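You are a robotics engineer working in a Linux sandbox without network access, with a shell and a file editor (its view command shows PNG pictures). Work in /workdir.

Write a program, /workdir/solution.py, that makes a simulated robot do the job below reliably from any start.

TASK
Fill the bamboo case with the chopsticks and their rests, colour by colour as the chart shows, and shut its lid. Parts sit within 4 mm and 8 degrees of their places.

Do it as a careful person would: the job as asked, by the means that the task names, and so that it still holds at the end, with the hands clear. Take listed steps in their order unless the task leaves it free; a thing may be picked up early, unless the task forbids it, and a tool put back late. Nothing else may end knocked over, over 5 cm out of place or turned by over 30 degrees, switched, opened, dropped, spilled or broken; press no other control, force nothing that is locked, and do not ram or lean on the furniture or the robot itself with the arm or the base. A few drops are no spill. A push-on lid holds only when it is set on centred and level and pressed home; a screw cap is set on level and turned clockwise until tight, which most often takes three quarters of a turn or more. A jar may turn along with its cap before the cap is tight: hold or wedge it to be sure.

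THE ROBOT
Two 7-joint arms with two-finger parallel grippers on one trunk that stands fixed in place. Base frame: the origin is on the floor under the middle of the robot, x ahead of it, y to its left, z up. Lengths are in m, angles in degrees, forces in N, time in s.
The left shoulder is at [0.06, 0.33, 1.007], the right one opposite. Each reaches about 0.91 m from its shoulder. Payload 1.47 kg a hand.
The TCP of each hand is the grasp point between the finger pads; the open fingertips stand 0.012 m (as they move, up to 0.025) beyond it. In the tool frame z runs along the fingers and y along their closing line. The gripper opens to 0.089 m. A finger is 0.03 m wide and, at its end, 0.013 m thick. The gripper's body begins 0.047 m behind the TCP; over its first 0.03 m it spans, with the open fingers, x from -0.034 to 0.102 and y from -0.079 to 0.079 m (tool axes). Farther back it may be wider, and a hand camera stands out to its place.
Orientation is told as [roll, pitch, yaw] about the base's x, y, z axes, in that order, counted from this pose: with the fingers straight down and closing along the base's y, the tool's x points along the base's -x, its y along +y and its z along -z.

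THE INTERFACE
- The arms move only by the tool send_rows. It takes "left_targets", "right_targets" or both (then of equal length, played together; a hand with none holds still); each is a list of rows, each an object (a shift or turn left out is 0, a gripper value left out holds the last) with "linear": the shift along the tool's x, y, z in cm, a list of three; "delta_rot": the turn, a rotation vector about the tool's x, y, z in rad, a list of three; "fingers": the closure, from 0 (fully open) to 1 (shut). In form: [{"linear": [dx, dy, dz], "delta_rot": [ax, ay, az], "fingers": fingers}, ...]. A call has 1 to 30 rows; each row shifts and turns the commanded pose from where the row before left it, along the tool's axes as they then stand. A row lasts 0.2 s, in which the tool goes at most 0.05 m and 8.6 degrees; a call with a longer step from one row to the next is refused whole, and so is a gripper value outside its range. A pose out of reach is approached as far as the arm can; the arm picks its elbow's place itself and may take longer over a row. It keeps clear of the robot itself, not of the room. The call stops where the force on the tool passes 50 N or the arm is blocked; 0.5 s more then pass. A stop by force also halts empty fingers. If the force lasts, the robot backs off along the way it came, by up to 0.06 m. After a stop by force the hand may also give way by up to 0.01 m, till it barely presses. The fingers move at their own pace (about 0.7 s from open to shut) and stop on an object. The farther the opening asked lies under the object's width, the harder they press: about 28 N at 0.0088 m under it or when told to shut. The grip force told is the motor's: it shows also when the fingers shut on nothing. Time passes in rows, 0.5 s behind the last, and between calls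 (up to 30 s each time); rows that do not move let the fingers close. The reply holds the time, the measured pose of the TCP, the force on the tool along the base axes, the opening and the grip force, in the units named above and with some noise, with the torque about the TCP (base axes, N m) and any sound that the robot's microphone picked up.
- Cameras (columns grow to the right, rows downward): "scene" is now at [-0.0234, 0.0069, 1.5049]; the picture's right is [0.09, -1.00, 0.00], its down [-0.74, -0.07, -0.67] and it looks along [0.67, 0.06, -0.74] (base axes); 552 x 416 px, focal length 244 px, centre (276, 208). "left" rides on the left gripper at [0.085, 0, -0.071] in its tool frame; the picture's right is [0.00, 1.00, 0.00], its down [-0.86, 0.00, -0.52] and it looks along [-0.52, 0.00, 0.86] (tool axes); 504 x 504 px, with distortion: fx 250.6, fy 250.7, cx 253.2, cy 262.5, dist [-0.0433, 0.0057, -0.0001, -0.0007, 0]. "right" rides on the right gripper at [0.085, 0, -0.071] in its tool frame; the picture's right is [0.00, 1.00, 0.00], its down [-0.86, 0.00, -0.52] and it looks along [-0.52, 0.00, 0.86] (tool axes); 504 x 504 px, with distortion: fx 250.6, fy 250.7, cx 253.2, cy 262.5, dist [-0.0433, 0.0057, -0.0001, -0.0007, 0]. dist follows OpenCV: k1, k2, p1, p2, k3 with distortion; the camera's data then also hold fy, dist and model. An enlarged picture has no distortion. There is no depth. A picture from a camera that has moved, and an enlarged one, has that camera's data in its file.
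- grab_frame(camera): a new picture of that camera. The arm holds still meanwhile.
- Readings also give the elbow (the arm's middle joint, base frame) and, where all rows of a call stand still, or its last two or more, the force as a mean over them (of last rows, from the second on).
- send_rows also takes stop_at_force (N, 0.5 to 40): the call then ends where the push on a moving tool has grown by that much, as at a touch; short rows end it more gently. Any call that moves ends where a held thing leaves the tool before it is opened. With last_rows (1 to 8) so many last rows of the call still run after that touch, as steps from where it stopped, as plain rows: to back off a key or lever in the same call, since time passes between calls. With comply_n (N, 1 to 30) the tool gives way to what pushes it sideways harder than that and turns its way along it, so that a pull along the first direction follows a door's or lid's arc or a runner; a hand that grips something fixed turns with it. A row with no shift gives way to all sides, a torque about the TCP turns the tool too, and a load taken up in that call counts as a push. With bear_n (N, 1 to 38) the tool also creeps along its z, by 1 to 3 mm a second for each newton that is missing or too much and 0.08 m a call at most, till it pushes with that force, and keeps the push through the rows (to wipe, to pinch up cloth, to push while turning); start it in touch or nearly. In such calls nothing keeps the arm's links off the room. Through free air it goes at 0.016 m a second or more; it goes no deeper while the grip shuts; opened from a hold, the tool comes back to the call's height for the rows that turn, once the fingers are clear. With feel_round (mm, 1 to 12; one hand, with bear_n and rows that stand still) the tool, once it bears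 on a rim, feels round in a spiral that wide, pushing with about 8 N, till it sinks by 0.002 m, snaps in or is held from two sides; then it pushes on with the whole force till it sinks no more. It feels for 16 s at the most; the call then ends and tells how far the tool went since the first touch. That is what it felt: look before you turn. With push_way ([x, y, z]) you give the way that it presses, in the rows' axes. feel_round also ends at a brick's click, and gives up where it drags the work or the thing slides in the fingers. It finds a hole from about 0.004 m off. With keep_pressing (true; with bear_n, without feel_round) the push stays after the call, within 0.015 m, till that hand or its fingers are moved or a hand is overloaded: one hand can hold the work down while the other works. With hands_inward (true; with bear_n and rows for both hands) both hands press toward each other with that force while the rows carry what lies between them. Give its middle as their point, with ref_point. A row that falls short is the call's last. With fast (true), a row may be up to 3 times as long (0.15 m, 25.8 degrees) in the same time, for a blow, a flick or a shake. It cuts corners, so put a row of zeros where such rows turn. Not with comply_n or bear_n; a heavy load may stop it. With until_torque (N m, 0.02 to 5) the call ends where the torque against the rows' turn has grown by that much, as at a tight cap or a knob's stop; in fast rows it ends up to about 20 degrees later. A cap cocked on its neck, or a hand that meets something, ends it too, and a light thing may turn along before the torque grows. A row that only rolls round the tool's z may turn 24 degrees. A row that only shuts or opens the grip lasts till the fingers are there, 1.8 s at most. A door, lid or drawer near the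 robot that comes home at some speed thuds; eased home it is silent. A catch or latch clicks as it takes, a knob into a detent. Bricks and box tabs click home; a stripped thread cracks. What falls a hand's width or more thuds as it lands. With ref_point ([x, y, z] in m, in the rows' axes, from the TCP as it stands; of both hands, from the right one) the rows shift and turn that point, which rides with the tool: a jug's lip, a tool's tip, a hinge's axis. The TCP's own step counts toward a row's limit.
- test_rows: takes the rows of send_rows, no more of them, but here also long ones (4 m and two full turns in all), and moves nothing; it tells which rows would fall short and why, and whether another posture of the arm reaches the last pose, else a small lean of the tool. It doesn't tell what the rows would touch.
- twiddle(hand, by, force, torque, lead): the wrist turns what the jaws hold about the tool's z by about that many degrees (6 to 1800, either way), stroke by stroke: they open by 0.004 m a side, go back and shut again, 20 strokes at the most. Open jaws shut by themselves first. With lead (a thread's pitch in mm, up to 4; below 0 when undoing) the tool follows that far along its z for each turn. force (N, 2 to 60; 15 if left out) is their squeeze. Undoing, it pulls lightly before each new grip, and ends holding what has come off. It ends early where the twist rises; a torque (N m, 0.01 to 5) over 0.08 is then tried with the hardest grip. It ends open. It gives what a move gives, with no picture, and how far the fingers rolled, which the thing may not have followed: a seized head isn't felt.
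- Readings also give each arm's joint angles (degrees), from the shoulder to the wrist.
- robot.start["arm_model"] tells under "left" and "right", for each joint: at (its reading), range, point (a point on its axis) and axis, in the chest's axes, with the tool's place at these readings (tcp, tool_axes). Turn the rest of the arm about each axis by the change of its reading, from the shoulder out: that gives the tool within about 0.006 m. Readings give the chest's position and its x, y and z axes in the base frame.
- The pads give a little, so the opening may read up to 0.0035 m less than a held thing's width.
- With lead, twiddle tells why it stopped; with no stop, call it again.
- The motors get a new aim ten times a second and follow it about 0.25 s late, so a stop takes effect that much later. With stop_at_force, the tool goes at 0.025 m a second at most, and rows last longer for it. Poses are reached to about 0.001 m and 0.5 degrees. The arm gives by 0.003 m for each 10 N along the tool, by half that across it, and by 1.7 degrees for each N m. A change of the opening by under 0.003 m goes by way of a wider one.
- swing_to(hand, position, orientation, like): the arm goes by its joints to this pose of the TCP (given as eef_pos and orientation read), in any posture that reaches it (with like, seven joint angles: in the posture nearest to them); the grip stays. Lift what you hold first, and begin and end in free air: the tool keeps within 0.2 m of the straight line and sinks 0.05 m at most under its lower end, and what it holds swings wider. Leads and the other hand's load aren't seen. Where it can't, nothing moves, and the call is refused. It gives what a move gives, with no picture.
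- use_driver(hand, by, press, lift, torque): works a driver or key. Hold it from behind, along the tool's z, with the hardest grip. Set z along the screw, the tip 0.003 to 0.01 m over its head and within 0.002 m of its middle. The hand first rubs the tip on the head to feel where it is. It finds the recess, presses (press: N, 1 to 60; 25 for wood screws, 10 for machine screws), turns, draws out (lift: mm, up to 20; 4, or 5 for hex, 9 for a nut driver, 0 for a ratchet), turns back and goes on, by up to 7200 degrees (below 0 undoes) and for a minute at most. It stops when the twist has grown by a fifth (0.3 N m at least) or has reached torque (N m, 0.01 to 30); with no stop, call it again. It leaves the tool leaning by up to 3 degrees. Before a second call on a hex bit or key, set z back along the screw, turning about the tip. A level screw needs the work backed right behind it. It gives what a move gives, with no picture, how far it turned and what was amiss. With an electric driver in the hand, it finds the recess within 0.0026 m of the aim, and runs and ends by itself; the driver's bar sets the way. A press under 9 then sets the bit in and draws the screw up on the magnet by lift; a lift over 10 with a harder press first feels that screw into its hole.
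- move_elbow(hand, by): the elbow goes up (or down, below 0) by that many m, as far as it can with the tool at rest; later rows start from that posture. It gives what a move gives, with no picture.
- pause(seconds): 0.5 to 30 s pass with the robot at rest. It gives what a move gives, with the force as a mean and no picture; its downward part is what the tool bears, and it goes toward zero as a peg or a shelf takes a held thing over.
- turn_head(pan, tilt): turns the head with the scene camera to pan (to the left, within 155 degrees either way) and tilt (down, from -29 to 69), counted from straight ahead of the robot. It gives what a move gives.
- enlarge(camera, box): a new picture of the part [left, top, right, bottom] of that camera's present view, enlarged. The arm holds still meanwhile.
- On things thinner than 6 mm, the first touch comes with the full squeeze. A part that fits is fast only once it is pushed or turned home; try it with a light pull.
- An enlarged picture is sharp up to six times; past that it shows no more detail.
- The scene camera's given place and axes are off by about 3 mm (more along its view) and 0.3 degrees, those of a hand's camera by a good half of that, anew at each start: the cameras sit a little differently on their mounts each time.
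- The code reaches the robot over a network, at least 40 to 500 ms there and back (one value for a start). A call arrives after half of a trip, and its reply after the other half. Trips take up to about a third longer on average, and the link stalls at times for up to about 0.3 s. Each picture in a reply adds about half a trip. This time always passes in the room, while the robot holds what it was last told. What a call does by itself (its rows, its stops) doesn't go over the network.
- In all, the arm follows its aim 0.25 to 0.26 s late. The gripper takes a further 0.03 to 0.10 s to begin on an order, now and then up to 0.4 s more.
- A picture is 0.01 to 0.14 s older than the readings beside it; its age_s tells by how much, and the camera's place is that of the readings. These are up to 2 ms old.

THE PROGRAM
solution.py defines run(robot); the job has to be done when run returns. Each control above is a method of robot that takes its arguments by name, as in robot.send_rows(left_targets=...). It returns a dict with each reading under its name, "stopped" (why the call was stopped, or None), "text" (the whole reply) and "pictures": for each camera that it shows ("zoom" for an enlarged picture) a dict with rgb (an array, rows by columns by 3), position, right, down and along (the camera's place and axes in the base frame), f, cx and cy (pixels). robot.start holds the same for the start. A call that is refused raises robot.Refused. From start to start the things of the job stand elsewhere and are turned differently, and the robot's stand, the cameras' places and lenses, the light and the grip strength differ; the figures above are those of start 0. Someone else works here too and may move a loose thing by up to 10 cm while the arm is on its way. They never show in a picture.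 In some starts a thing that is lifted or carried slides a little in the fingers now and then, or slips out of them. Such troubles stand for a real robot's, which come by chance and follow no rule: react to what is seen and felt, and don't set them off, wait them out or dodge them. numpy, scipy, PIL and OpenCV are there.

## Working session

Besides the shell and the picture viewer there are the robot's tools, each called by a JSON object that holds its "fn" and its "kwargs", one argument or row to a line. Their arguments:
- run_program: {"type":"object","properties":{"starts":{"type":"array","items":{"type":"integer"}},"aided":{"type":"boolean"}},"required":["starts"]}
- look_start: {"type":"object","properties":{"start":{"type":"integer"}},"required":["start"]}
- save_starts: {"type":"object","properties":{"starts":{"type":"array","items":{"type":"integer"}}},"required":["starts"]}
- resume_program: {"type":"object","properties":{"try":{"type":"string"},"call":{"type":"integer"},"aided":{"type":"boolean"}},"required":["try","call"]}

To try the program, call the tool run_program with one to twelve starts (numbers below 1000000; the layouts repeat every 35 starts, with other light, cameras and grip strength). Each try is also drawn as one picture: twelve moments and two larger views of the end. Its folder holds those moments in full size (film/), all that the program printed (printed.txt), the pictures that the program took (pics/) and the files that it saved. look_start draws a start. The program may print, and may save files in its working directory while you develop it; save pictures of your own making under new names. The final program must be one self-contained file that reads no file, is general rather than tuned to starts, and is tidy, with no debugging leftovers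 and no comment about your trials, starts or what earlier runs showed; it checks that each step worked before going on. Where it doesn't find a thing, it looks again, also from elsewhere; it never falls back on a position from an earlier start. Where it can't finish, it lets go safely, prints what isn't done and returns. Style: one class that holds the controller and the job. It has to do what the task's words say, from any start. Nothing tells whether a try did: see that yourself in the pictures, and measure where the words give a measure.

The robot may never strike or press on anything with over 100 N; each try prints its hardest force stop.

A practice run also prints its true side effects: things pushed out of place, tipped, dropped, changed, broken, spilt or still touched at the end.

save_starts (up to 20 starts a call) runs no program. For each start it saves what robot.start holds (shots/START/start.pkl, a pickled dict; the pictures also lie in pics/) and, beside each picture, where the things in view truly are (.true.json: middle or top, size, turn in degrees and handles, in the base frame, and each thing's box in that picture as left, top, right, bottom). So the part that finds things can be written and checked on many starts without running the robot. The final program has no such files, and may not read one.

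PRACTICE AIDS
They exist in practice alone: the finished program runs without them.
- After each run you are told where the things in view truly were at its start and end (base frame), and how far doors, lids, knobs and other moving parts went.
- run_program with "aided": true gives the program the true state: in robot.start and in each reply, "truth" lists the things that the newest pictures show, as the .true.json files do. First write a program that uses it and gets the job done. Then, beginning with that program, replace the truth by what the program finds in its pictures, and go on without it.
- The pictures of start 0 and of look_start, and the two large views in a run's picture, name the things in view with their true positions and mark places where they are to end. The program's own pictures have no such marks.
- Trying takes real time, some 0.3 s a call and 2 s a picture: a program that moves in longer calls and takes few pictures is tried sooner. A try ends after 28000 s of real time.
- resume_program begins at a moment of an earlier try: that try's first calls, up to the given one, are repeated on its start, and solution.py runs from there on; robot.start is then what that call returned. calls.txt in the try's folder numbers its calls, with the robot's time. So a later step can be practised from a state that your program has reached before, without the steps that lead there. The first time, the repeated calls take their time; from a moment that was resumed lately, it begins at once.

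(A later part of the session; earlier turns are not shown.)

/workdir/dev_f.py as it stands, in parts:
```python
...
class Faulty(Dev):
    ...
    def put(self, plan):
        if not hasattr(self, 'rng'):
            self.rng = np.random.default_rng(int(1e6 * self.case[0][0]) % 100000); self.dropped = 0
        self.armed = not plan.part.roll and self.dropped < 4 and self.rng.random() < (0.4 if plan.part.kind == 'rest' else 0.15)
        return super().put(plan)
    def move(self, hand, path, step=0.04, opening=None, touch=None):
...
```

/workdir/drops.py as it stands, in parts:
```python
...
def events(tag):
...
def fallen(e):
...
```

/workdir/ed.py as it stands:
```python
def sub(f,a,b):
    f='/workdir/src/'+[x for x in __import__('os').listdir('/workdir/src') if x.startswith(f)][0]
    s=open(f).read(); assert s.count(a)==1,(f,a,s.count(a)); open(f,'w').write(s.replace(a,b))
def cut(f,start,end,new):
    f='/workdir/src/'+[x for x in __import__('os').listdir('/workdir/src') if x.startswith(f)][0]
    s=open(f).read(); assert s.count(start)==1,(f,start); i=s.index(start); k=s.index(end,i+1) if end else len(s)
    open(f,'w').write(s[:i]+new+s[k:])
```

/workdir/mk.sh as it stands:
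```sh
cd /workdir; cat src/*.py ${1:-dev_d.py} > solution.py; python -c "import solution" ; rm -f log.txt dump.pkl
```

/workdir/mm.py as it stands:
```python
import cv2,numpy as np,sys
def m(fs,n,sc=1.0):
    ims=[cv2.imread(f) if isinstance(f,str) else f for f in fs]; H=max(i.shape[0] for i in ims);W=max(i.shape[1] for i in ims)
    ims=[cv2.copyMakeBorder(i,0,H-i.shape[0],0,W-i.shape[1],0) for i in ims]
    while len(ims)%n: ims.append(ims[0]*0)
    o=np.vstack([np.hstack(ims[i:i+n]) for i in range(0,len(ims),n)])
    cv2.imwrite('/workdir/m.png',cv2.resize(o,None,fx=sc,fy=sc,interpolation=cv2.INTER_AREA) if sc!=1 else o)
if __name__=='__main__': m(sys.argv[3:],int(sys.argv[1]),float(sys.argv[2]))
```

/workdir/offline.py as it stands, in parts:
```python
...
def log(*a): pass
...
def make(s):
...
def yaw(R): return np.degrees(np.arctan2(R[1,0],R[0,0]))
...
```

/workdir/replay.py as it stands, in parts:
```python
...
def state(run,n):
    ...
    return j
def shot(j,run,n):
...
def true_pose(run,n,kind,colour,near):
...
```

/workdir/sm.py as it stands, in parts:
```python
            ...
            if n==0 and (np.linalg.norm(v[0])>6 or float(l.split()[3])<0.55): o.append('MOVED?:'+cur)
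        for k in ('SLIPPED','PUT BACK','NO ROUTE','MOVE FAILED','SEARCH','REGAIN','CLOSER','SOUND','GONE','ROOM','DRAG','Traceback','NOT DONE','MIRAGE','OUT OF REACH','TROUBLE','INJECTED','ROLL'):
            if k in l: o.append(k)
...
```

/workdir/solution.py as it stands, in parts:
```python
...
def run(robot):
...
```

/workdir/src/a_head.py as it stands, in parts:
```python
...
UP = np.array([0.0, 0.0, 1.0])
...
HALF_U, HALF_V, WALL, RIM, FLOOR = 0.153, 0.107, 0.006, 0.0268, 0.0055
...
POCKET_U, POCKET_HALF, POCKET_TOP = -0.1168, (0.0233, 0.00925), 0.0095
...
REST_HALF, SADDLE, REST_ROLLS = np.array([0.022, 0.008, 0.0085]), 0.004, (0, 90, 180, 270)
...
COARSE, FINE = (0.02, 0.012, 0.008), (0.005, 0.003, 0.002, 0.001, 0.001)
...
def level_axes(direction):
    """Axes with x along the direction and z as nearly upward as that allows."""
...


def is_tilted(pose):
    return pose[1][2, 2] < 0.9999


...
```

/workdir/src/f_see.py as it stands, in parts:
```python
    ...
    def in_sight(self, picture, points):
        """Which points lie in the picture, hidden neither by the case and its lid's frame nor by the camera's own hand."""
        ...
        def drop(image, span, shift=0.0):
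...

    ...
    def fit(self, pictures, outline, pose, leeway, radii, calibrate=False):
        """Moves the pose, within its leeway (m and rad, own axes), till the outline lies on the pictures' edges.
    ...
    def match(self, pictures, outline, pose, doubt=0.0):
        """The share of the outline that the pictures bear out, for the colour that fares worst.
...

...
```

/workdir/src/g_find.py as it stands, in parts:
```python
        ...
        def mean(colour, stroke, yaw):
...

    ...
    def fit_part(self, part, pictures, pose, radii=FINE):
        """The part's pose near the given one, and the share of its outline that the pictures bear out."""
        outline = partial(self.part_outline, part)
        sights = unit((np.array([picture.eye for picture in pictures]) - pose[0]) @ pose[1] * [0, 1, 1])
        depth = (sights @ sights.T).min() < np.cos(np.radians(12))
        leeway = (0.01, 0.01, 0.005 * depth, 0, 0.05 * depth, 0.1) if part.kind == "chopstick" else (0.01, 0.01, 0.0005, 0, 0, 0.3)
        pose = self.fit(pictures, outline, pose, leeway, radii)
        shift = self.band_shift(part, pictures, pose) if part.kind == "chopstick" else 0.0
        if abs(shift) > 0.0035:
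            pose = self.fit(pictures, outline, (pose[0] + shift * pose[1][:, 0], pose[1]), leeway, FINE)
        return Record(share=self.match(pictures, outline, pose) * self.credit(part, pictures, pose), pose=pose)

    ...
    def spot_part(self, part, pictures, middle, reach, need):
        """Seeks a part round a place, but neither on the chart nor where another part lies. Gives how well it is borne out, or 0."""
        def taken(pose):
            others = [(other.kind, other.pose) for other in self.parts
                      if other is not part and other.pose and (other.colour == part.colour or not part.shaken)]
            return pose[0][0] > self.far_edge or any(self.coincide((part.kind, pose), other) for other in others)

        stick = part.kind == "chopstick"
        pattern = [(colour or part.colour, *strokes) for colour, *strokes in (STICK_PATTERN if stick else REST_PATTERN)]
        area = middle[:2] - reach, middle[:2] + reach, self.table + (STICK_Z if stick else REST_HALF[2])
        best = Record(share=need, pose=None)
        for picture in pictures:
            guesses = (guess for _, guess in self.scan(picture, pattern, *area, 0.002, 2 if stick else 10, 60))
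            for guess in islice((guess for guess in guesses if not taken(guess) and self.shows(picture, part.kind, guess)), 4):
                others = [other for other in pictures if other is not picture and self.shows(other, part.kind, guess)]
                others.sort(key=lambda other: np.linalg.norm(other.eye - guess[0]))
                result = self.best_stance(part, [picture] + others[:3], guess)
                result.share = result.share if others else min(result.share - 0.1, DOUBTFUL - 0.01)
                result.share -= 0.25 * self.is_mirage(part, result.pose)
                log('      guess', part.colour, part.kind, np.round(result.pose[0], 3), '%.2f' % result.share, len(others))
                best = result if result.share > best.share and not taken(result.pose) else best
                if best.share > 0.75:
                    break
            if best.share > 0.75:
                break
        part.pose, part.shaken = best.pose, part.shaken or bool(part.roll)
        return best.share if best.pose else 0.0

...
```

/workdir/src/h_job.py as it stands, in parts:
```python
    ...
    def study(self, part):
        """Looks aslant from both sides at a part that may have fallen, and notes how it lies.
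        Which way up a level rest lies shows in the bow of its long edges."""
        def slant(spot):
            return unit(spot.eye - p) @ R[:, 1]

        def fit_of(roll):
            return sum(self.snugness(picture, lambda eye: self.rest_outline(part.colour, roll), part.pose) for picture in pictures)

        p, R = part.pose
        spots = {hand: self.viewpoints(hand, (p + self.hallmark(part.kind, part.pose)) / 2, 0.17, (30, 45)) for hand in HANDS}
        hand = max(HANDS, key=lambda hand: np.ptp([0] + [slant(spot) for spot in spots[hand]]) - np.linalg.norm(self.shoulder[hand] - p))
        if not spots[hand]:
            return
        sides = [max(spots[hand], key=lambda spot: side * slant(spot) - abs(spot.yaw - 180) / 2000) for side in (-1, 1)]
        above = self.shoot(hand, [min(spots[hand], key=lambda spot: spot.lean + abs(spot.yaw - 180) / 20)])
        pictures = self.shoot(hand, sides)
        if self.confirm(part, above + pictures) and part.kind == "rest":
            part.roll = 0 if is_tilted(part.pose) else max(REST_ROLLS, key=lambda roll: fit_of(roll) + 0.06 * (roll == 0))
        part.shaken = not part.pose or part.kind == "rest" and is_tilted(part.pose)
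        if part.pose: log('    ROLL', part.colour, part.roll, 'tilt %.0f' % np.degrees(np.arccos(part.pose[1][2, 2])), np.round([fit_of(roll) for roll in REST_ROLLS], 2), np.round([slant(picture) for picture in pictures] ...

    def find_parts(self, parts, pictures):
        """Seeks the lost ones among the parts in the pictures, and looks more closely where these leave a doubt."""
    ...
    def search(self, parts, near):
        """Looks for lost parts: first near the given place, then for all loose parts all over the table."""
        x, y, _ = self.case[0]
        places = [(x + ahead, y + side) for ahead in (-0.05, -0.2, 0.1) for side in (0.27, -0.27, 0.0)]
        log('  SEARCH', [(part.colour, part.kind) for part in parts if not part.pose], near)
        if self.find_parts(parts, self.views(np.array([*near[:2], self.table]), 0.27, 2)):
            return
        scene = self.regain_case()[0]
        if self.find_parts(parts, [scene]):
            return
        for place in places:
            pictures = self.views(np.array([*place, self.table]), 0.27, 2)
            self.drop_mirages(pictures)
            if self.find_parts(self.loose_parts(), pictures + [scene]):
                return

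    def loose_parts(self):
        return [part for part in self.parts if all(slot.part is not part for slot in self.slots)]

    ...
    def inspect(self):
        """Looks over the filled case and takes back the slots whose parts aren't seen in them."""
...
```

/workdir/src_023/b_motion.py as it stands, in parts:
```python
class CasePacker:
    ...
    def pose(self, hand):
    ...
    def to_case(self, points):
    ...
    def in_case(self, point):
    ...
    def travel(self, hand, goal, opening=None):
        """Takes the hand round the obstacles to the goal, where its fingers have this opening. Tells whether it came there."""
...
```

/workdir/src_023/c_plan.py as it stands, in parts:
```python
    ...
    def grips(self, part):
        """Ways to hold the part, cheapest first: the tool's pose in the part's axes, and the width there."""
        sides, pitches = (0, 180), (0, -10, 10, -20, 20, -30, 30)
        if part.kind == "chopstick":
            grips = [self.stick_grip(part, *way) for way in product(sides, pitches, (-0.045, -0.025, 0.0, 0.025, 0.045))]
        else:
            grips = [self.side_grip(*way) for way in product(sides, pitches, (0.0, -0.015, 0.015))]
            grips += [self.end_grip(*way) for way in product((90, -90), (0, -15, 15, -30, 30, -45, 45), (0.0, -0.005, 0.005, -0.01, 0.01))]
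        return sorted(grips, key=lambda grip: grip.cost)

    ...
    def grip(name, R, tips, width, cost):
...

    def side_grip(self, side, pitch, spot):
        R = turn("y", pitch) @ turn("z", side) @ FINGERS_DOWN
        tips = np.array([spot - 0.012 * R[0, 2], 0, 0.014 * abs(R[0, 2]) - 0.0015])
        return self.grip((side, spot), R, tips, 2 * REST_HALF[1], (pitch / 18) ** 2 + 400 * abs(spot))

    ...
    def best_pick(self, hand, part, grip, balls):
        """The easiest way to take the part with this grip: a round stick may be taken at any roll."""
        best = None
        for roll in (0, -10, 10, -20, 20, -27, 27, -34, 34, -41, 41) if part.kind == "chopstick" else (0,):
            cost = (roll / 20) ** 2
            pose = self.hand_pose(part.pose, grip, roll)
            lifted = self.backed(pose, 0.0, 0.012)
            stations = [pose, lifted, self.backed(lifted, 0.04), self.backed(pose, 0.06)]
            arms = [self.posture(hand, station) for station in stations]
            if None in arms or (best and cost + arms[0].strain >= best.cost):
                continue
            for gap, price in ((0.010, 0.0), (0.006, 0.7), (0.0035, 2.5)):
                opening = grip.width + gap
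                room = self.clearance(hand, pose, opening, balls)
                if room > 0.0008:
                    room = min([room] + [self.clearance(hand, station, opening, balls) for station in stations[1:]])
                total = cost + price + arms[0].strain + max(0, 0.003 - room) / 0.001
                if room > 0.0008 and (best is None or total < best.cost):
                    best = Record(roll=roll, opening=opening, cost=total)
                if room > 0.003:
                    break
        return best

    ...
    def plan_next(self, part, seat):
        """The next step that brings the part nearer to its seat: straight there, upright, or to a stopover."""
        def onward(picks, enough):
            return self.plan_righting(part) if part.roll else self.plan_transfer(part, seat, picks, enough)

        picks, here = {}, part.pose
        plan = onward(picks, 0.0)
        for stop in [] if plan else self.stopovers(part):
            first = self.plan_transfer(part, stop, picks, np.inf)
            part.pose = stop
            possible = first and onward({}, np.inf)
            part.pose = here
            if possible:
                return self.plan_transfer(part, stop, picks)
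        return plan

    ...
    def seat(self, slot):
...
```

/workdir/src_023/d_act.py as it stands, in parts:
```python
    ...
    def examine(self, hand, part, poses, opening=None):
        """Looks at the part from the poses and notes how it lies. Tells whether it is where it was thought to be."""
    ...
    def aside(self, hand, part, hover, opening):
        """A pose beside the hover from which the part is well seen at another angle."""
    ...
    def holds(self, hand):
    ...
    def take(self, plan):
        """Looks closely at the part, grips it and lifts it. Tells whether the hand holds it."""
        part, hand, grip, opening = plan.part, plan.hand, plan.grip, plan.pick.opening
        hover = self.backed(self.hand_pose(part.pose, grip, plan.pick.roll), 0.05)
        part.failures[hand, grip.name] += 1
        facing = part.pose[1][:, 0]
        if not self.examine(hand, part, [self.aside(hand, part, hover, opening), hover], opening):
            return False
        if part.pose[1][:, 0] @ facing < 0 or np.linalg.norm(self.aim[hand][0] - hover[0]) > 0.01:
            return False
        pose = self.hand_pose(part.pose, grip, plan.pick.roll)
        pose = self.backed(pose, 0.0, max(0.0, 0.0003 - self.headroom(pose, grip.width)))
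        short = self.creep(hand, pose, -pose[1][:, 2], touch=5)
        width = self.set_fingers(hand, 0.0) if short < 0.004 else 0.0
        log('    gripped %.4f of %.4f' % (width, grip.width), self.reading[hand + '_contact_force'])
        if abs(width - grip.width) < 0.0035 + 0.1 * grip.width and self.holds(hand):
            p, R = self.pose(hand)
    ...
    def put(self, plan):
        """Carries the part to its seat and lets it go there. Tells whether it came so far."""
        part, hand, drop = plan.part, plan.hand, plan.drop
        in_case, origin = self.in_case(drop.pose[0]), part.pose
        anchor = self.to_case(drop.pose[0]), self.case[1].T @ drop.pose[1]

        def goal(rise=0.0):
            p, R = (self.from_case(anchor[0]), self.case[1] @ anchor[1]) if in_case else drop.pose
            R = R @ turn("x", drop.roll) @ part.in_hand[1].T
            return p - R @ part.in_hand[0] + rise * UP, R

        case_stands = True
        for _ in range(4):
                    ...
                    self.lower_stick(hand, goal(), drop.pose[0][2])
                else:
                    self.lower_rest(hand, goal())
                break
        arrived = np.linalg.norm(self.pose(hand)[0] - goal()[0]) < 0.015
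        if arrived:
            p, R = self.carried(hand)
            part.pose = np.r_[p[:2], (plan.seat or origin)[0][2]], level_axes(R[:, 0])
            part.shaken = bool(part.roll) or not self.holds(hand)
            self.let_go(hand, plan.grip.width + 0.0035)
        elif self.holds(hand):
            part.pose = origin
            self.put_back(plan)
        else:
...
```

```bash
cd /workdir; python - <<'EOF'
from ed import *
sub('h','''        part.shaken = not part.pose or part.kind == "rest" and is_tilted(part.pose)
''','')
sub('h','''part.roll = 0 if is_tilted(part.pose) else''','''part.roll = 0 if is_askew(part) else''')
sub('g','''part.pose, part.shaken = best.pose, part.shaken or bool(part.roll)''','''part.pose = best.pose''')
sub('a','''def is_tilted(pose):
    return pose[1][2, 2] < 0.9999
''','''def is_askew(part):
    """Whether it is a rest that lies on none of its long faces."""
    return part.kind == "rest" and part.pose[1][2, 2] < 0.9999
''')
sub('h','''            if self.find_parts(self.loose_parts(), pictures + [scene]):
                return
''','''            if self.find_parts(self.loose_parts(), pictures + [scene]):
                return
        for part in parts:
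            part.shaken |= not part.pose
''')
sub('c','''        else:
            grips = [self.side_grip(*way) for way in product(sides, pitches, (0.0, -0.015, 0.015))]
''','''        elif is_askew(part):
            grips = [self.side_grip(*way, 0.02) for way in product(sides, range(-45, 46, 15), (0.0, -0.012, 0.012, -0.022, 0.022))]
        else:
            grips = [self.side_grip(*way) for way in product(sides, pitches, (0.0, -0.015, 0.015))]
''')
sub('c','''def side_grip(self, side, pitch, spot):''','''def side_grip(self, side, pitch, spot, width=2 * REST_HALF[1]):''')
sub('c','''R, tips, 2 * REST_HALF[1], (pitch''','''R, tips, width, (pitch''')
sub('c','''a round stick may be taken at any roll."""''','''a round stick, or a rest that lies askew, at any roll."""''')
sub('c','''if part.kind == "chopstick" else (0,):
            cost = (roll / 20) ** 2''','''if part.kind == "chopstick" or is_askew(part) else (0,):
            cost = (roll / 20) ** 2''')
sub('c','''        plan = onward(picks, 0.0)
''','''        plan = None if is_askew(part) else onward(picks, 0.0)
''')
sub('d','''        if not self.examine(hand, part, [self.aside(hand, part, hover, opening), hover], opening):
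            return False
''','''        if is_askew(part):
            self.travel(hand, hover, opening)
        elif not self.examine(hand, part, [self.aside(hand, part, hover, opening), hover], opening):
            return False
''')
sub('d','''        in_case, origin = self.in_case(drop.pose[0]), part.pose
''','''        in_case, origin, toppled = self.in_case(drop.pose[0]), part.pose, bool(part.roll) or is_askew(part)
''')
sub('d','''part.shaken = bool(part.roll) or not self.holds(hand)''','''part.shaken = toppled or not self.holds(hand)''')
EOF
cat > t_rec.py <<'EOF'
# find (close views) and plan for each drop
from drops import *
E=list(events(sys.argv[1])); sel=list(map(int,sys.argv[2:]))
def setup(e):
    j,t,n=fallen(e); j=state(e.run,e.ns[0]); m=make(int(e.run.split('start')[1]))
    j.slots=m.slots; j.fixtures=m.fixtures
    for q in j.parts:
        for sl in j.slots:
            if q.pose and sl.kind==q.kind and not sl.part and np.linalg.norm(j.seat(sl)[0]-q.pose[0])<1e-4: sl.part=q
    for q in m.parts:
        if all(np.linalg.norm(o.pose[0]-q.pose[0])>0.01 for o in j.parts if o.pose):
            if q.kind=='rest': j.vacated.append(q.pose[0])
            else:
                p,R=q.pose; j.racked.append((p,R))
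    part=[p for p in j.parts if (p.kind,p.colour)==(e.kind,e.colour) and not p.pose][0]; part.shaken=True
    return j,t,part
if __name__=='__main__':
  for i,e in enumerate(E):
    if (sel and i not in sel) or (sys.argv[1]=='023' and i in (5,26)): continue
    j,t,part=setup(e); c=np.array(t['centre'])
    P=[shot(j,e.run,n) for n in e.ns[:6]]; t0=time.time()
    s=j.spot_part(part,P[:2],np.array([j.far_edge-0.3,j.case[0][1]]),np.array([0.3,0.55]),0.5)
    first='%.2f d=%.0f'%(s,1000*np.linalg.norm(part.pose[0]-c)) if s else 'NONE'
    P=sorted([p for p in P if j.in_sight(p,c[None]+0.008*UP)[0]],key=lambda p:np.linalg.norm(p.eye-c))[:3]
    s=j.spot_part(part,P,c,0.04,0.55); t1=time.time()
    if not s: print(i,e.colour,e.kind,first,'LOST'); continue
    p,R=part.pose; slot=[s for s in j.slots if not s.part and (s.kind,s.colour)==(e.kind,e.colour)][0]; seat=j.seat(slot)
    plan=j.plan_next(part,seat)
    print(i,e.colour,e.kind,first,'| %.2f'%s,np.round(1000*(c-p)@level_axes(R[:,0]),1),'tilt %.0f'%np.degrees(np.arccos(R[2,2])),t['tilt'],'|',
      '%s cost %.1f %s pitch %.0f roll %d %s'%(plan.hand,plan.cost,plan.grip.name,np.degrees(np.arcsin(plan.grip.pose[1][0,2])),plan.pick.roll,'direct' if plan.seat is seat else 'stop') if plan else 'NO PLAN','%.0fs %.0fs'%(t1-t0,time.time()-t1),flush=True)
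EOF
(timeout 560 python t_rec.py 023 $(seq 0 21) > o1.txt 2>&1 &  timeout 560 python t_rec.py 023 $(seq 22 42) > o2.txt 2>&1; wait); cat o1.txt o2.txt
```

```text
0 red rest 1.00 d=1 | 0.95 [-0.7 -0.4 -1. ] tilt 0 0 | left cost 5.5 ends pitch 0 roll 0 stop 1s 2s
1 red rest 0.91 d=1 | 0.94 [ 0.7  0.6 -0.7] tilt 0 0 | left cost 6.8 (0, 0.0) pitch 0 roll 0 direct 2s 3s
2 yellow chopstick 1.00 d=2 | 1.00 [-0.8 -0.6 -0.1] tilt 1 4 | left cost 6.4 (180, 0.045) pitch -10 roll 0 direct 6s 6s
3 green rest 0.96 d=0 | 0.97 [-0.  -0.6 -0.7] tilt 0 0 | left cost 0.0 (0, 0.0) pitch 0 roll 0 direct 1s 0s
4 red chopstick 1.00 d=1 | 1.00 [-0.3 -0.2  0. ] tilt 6 90 | left cost 1.9 (180, 0.025) pitch -10 roll 10 direct 4s 5s
6 green rest 0.90 d=1 | 0.99 [-0.6  1.2 -0.8] tilt 0 0 | left cost 0.0 (0, 0.0) pitch 0 roll 0 direct 1s 0s
7 green rest 0.82 d=2 | 0.81 [-0.2  0.9 -0.9] tilt 0 0 | left cost 1.9 (0, 0.0) pitch 20 roll 0 direct 2s 0s
8 green chopstick 0.92 d=1 | 0.91 [-1.   0.8  0.2] tilt 3 91 | left cost 0.7 (0, 0.0) pitch 0 roll 0 direct 9s 1s
9 green chopstick 0.93 d=1 | 0.97 [-0.2  0.3 -0.8] tilt 9 90 | left cost 1.4 (0, 0.045) pitch -10 roll 0 direct 6s 2s
10 blue chopstick 0.68 d=1 | 0.89 [-0.5 -0.4 -0.2] tilt 1 179 | left cost 2.3 (0, 0.0) pitch 0 roll 0 direct 21s 2s
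11 blue chopstick 0.92 d=1 | 0.94 [0.2 0.1 0.1] tilt 6 6 | left cost 10.0 (180, -0.045) pitch 30 roll 10 stop 4s 7s
12 yellow chopstick 0.92 d=2 | 0.93 [ 0.5 -0.8  0.9] tilt 2 1 | left cost 3.7 (180, 0.0) pitch 0 roll 0 direct 5s 4s
13 green chopstick 0.82 d=2 | 0.81 [0.9 1.1 0.4] tilt 3 44 | left cost 4.8 (0, 0.025) pitch -10 roll 10 direct 29s 7s
14 green rest 0.62 d=4 | 0.57 [-3.4  0.1 -7.8] tilt 73 90 | right cost 3.2 (180, 0.0) pitch -30 roll 10 stop 23s 1s
15 blue rest 0.91 d=1 | 0.94 [-1.3 -0.  -0.6] tilt 0 0 | left cost 0.0 (0, 0.0) pitch 0 roll 0 direct 1s 0s
16 yellow chopstick 0.90 d=9 | 0.90 [-3.8 -1.   8. ] tilt 12 14 | left cost 1.8 (0, 0.045) pitch 10 roll 10 direct 7s 2s
17 blue chopstick 0.88 d=1 | 0.88 [ 0.5  0.2 -1.1] tilt 3 43 | left cost 2.4 (0, 0.025) pitch -10 roll 10 direct 7s 4s
18 black chopstick 0.93 d=2 | 0.96 [ 0.3 -1.   1.2] tilt 1 21 | left cost 4.7 (180, 0.0) pitch 0 roll 0 direct 7s 6s
19 red chopstick 1.00 d=1 | 1.00 [-0.2 -0.5 -0.1] tilt 1 90 | left cost 1.8 (180, 0.025) pitch -10 roll 0 direct 6s 5s
20 green rest 0.90 d=1 | 0.90 [-0.4  0.2 -0.1] tilt 0 0 | left cost 0.0 (0, 0.0) pitch 0 roll 0 direct 3s 0s
21 blue rest 0.76 d=8 | 0.72 [-0.7 -1.7  4.1] tilt 9 65 | right cost 3.1 (180, 0.0) pitch -15 roll 10 stop 6s 2s
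22 black chopstick 0.85 d=4 | 0.89 [-0.1 -0.  -1.2] tilt 1 0 | left cost 3.6 (0, -0.025) pitch 0 roll -10 direct 8s 14s
23 yellow chopstick 1.00 d=2 | 1.00 [0.5 1.5 0.2] tilt 4 47 | left cost 1.1 (0, -0.025) pitch 0 roll 0 direct 5s 2s
24 black rest 0.69 d=4 | 0.63 [ 0.9  1.1 -1.2] tilt 0 90 | left cost 0.1 (0, 0.0) pitch 0 roll 0 direct 17s 0s
25 black rest 0.75 d=12 | 0.79 [12.1 -4.7  9.1] tilt 34 38 | right cost 20.1 (0, 0.022) pitch -45 roll 34 stop 8s 8s
27 green chopstick 0.93 d=1 | 0.93 [-0.2 -0.7  0.8] tilt 14 14 | left cost 1.1 (0, 0.045) pitch 0 roll 0 direct 6s 1s
28 blue chopstick 1.00 d=1 | 1.00 [1.  0.9 0. ] tilt 1 79 | left cost 6.3 (180, 0.045) pitch -10 roll 0 direct 4s 10s
29 black rest 0.79 d=5 | 0.73 [-4.8  0.4 -1.1] tilt 27 9 | left cost 0.7 (0, 0.0) pitch 15 roll 0 stop 19s 1s
30 black rest 0.53 d=11 LOST
31 red chopstick 0.98 d=2 | 0.97 [ 0.9 -1.3 -0.5] tilt 1 44 | left cost 1.6 (0, 0.0) pitch 0 roll 0 direct 6s 2s
32 red chopstick 1.00 d=1 | 1.00 [ 1.   0.4 -0.1] tilt 0 1 | right cost 2.8 (0, 0.0) pitch 0 roll 10 direct 6s 8s
33 yellow chopstick 1.00 d=1 | 1.00 [-0.1 -1.1  1.3] tilt 0 44 | right cost 5.4 (0, 0.0) pitch 0 roll 20 direct 5s 9s
34 yellow rest 0.74 d=5 | 0.76 [ 0.5 -1.5  2.7] tilt 35 148 | left cost 3.6 (180, 0.0) pitch -30 roll -10 stop 8s 1s
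35 red rest 0.76 d=1 | 0.77 [0.5 0.4 0. ] tilt 28 28 | left cost 3.6 (180, 0.0) pitch -15 roll -10 stop 8s 1s
36 yellow rest 0.69 d=12 | 0.71 [ 1.4 -0.   0.1] tilt 43 142 | left cost 0.0 (180, 0.0) pitch 0 roll 0 stop 9s 0s
37 yellow rest 1.00 d=0 | 1.00 [-0.4 -0.3 -0.9] tilt 0 0 | left cost 0.7 (180, 0.0) pitch 0 roll 0 direct 3s 0s
38 green rest 0.62 d=7 | 0.73 [ 1.6  0.9 -0.4] tilt 35 90 | right cost 0.2 (0, 0.0) pitch 0 roll 10 stop 16s 0s
39 red rest 1.00 d=0 | 1.00 [-0.4 -0.2 -0.6] tilt 0 0 | left cost 6.8 (0, 0.0) pitch 0 roll 0 direct 1s 2s
40 yellow chopstick 0.97 d=2 | 0.93 [ 0.8 -0.3  0.9] tilt 2 46 | right cost 1.2 (0, 0.0) pitch -10 roll 0 direct 4s 2s
41 green chopstick 0.97 d=1 | 0.99 [ 0.4  0.8 -0.1] tilt 0 1 | right cost 1.0 (0, 0.025) pitch 0 roll -10 direct 4s 1s
42 green rest 0.60 d=10 | 0.65 [ 1.7 -0.4 -0.5] tilt 39 69 | left cost 5.3 (180, 0.0) pitch -30 roll 27 stop 8s 1s
```

```bash
cd /workdir; cat > t_up.py <<'EOF'
from replay import *
import re
for d in sorted(glob.glob(f'runs/{sys.argv[1]}_*')):
    run=d.split('/')[1]; L=[l.rstrip() for l in open(d+'/log.txt')]; ns=[]; lifted=False; o=[]
    for i,l in enumerate(L):
        m=re.match(r'      #(\d+)',l)
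        if m: ns.append(int(m.group(1)))
        if re.match(r'(red|yellow|green|blue|black) ',l): lifted=False; direct='direct' in l
        if l.startswith('    lifted'): lifted=True
        post=l.startswith('    examine') and ' rest ' in l and lifted and direct
        insp=l.startswith('  inspect red chopstick') and not L[i-1].startswith('  inspect') and L[i-1].startswith('    case')
        if post or insp:
            use=ns[-2:] if post else ns[-4:]
            j=state(run,use[-1]); P=[shot(j,run,n) for n in use]
            for q in j.parts:
                if q.kind=='rest' and q.pose and (insp or q.colour==l.split()[1]) and abs(j.to_case(q.pose[0])[0]-POCKET_U)<0.006:
                    t=true_pose(run,use[-1],'rest',q.colour,q.pose[0]) or true_pose(run,use[0],'rest',q.colour,q.pose[0])
                    if not t: continue
                    ol=partial(j.part_outline,q); p0=j.fit_part(q,P,q.pose,(0.007,)+FINE).pose
                    p,R=j.fit(P,ol,p0,(0.01,0.01,0.004,0,0.15,0.3),FINE)
                    hi=p[2]-j.table-FLOOR-REST_HALF[2]+REST_HALF[0]*abs(R[2,0])
                    o.append('%s%s%.1f%s'%('I' if insp else '',q.colour[:3],1000*hi,'' if t['tilt']<2 else '<<t%d top%.3f>>'%(t['tilt'],t['foot_top_z'][1])))
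    print(run[-4:],' '.join(o),flush=True)
EOF
python t_up.py 023
```

```text
1107 red-1.4 yel0.3 blu-0.4 bla-0.0 Ired-1.1 Iyel-0.8 Iblu-0.2 Ibla-0.1 gre5.0<<t8 top0.768>> gre4.1<<t7 top0.767>> Ired0.7 Iyel1.0 Igre4.7<<t7 top0.767>> Iblu-0.3 Ibla0.5 Ired-0.8 Iyel-0.3 Igre4.7<<t7 top0.767>> Iblu-0.8 Ibla-0.5
1108 red1.6 yel1.0 gre3.8 blu1.0 bla-2.1 Ired-1.1 Iyel-0.5 Igre-0.9 Iblu-1.5 Ibla-1.5
1109 red1.9 yel0.1 gre0.3 blu4.3<<t36 top0.861>> bla2.1 bla2.0 Ired-0.5 Iyel-0.9 Igre-1.5 Ibla-0.7 Ired0.1 Iyel0.1 Igre0.1 Ibla-0.8 Ired0.2 Iyel-0.0 Igre-0.5 Ibla-0.1
1110 red1.1 yel0.7 blu0.2 bla4.1<<t7 top0.767>> Ired0.0 Iyel-0.6 Iblu0.0 Ibla4.1<<t7 top0.767>> Ired-0.8 Iyel-0.8 Iblu-1.0 Ibla4.2<<t7 top0.767>> Ired0.1 Iyel-0.3 Iblu-0.6 Ibla5.1<<t7 top0.767>>
1112 red0.9 yel-0.3 gre0.8 blu-0.7 bla-1.4 Ired-0.1 Iyel-0.4 Igre1.0 Iblu-0.1 Ibla0.2 Ired0.1 Iyel0.0 Igre0.8 Iblu-0.0 Ibla1.2 Ired-0.4 Iyel-0.2 Igre1.1 Iblu-0.0 Ibla-0.7
1113 red0.7 yel-1.1 gre0.0 blu-0.9 bla-1.3 Ired-0.1 Iyel-0.5 Igre-0.8 Iblu-0.7 Ibla-1.0 Ired-2.1 Iyel-0.8 Igre-0.9 Iblu-0.5 Ibla-1.0 Ired-1.4 Iyel-0.9 Igre-0.8 Iblu-0.5 Ibla-1.0
1114 red1.8 yel1.0 gre-0.4 blu0.5 Ired-0.1 Iyel-0.8 Igre-1.0 Iblu-0.4
1115 red0.6 yel-0.0 gre-0.4 blu0.3 Ired-1.6 Iyel-1.6 Igre-1.1 Iblu-1.2 Ired-1.9 Iyel-1.6 Igre-1.3 Iblu-1.3 Ired-1.2 Iyel-1.4 Igre-1.2 Iblu-1.1
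1116 red1.5 yel3.3<<t180 top0.762>> gre0.3 blu4.6<<t33 top0.778>> bla-0.1 Ired-0.2 Iyel0.4<<t180 top0.762>> Igre0.0 Iblu5.6<<t29 top0.774>> Ibla-1.1 blu-1.1 Ired2.2 Iyel2.1<<t180 top0.762>> Igre1.8 Iblu-0.8 Ibla-0.9 Ired-1.3 Iyel1.2<<t180 top0.762>> Igre1.5 Iblu-0.4 Ibla0.1
1117 yel-0.2 gre7.8<<t90 top0.766>> gre4.2<<t90 top0.766>> blu-1.4 bla1.1 Iyel0.4 Igre2.8<<t90 top0.766>> Iblu-0.6 Ibla-1.5 Ired3.5<<t8 top0.768>> Iyel-0.4 Igre4.6<<t90 top0.766>> Iblu-0.5 Ibla-0.9 Ired4.2<<t8 top0.768>> Iyel-0.6 Igre4.1<<t90 top0.766>> Iblu-1.1 Ibla-0.6
1118 red-1.5 yel-0.0 blu-0.3 bla-0.9 Ired-1.4 Iyel-0.8 Iblu-0.1 Ibla-0.6 Ired-0.1 Iyel-0.3 Iblu-0.8 Ibla0.4 Ired-0.6 Iyel-0.7 Iblu-0.6 Ibla-0.7
```

```bash
cd /workdir; python - <<'EOF'
from ed import *
sub('g','''        return Record(share=self.match(pictures, outline, pose) * self.credit''','''        if part.kind == "rest" and len(pictures) > 2 and self.in_case(pose[0]):
            p, R = self.fit(pictures, outline, pose, (0.01, 0.01, 0.004, 0, 0.15, 0.3), FINE)
            end_is_up = p[2] + REST_HALF[0] * abs(R[2, 0]) > self.table + FLOOR + REST_HALF[2] + 0.003
            pose = (p, R) if end_is_up else pose
        return Record(share=self.match(pictures, outline, pose) * self.credit''')
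EOF
cat > t_reg.py <<'EOF'
from replay import *
import re
res={}
for d in sorted(glob.glob(f'runs/{sys.argv[1]}_*')):
    run=d.split('/')[1]; L=[l.rstrip() for l in open(d+'/log.txt')]; ns=[]; lifted=False; cnt=0
    for i,l in enumerate(L):
        m=re.match(r'      #(\d+)',l)
        if m: ns.append(int(m.group(1)))
        if re.match(r'(red|yellow|green|blue|black) ',l): lifted=False
        if l.startswith('    lifted'): lifted=True
        if l.startswith('    examine') and ' chopstick ' in l and 'tilt 0 z [0.754' in l and cnt<16:
            cnt+=1; use=ns[-2:]; j=state(run,use[-1]); P=[shot(j,run,n) for n in use][::-1]; col=l.split()[1]
            q=min([q for q in j.parts if q.kind=='chopstick' and q.colour==col and q.pose],key=lambda q:np.linalg.norm(q.pose[0]-P[0].hand[0][0]))
            t=true_pose(run,use[-1],'chopstick',col,q.pose[0])
            if not t: continue
            for new in (1,0):
                if not new:
                    for p in P: p.like['shaft']=p.like['wood']
                r=j.fit_part(q,P,q.pose,(0.007,)+FINE); p,R=r.pose
                res.setdefault((lifted,new),[]).append(np.r_[1000*(np.array(t['centre'])-p)@R,(t['yaw']-yaw(R)+90)%180-90,np.degrees(R[2,0]),r.share])
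for k,v in sorted(res.items()):
    v=np.array(v); print(k,len(v),'mean',v.mean(0),'std',v.std(0),'max',abs(v).max(0),'minshare',v[:,-1].min())
EOF
python t_reg.py 023
```

```text
(False, 0) 113 mean [ 0.11 -0.01 -0.15 -0.08 -0.16  0.94] std [0.68 0.6  0.65 0.16 0.38 0.05] max [1.54 2.26 4.15 0.5  3.55 1.  ] minshare 0.6363636363636364
(False, 1) 113 mean [ 0.13 -0.05 -0.26 -0.05 -0.18  0.97] std [0.65 0.57 0.49 0.16 0.18 0.04] max [1.62 1.55 1.52 0.48 0.64 1.  ] minshare 0.7560975609756098
(True, 0) 48 mean [-0.13 -0.19  0.85  0.04  0.26  0.9 ] std [0.81 0.7  1.05 0.29 0.58 0.08] max [3.12 1.51 4.05 0.57 1.44 1.  ] minshare 0.68
(True, 1) 48 mean [ 0.07 -0.05  0.02 -0.05 -0.08  0.94] std [0.68 0.74 0.63 0.29 0.31 0.06] max [1.76 1.62 1.57 0.57 0.81 1.  ] minshare 0.7647058823529411
```

```bash
cd /workdir; python - <<'EOF'
s=open('dev_f.py').read()
s=s.replace("""            self.rng = np.random.default_rng(int(1e6 * self.case[0][0]) % 100000); self.dropped = 0
        self.armed = not plan.part.roll and self.dropped < 4 and self.rng.random() < (0.4 if plan.part.kind == 'rest' else 0.15)
        return super().put(plan)""","""            self.rng = np.random.default_rng(int(1e6 * self.case[0][0]) % 100000); self.begin = self.rng.choice([0, 0, 5]); self.hit = set()
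        self.armed = (self.dropped < 3 and plan.part.number not in self.hit and sum(bool(s.part) for s in self.slots) >= self.begin
                      and self.rng.random() < (0.8 if plan.part.kind == 'rest' else 0.3))
        if self.armed: self.hit.add(plan.part.number)
        return super().put(plan)
    dropped = 0
    def fill(self, slot):
        super().fill(slot)
        if not slot.part: raise RuntimeError('FILL FAILED')
        if self.dropped >= 3:
            self.inspect()
            log('RECOVERED', sum(bool(s.part) for s in self.slots), 'of', self.slots.index(slot) + 1)
            raise RuntimeError('ENOUGH')""")
open('dev_f.py','w').write(s)
s=open('sm.py').read()
s=s.replace("'INJECTED','ROLL')","'INJECTED','ROLL','RECOVERED','FILL FAILED')").replace("'SLIPPED',","").replace("[:500]","[:700]")
open('sm.py','w').write(s)
EOF
sh mk.sh dev_f.py
```

```text
(no output)
```

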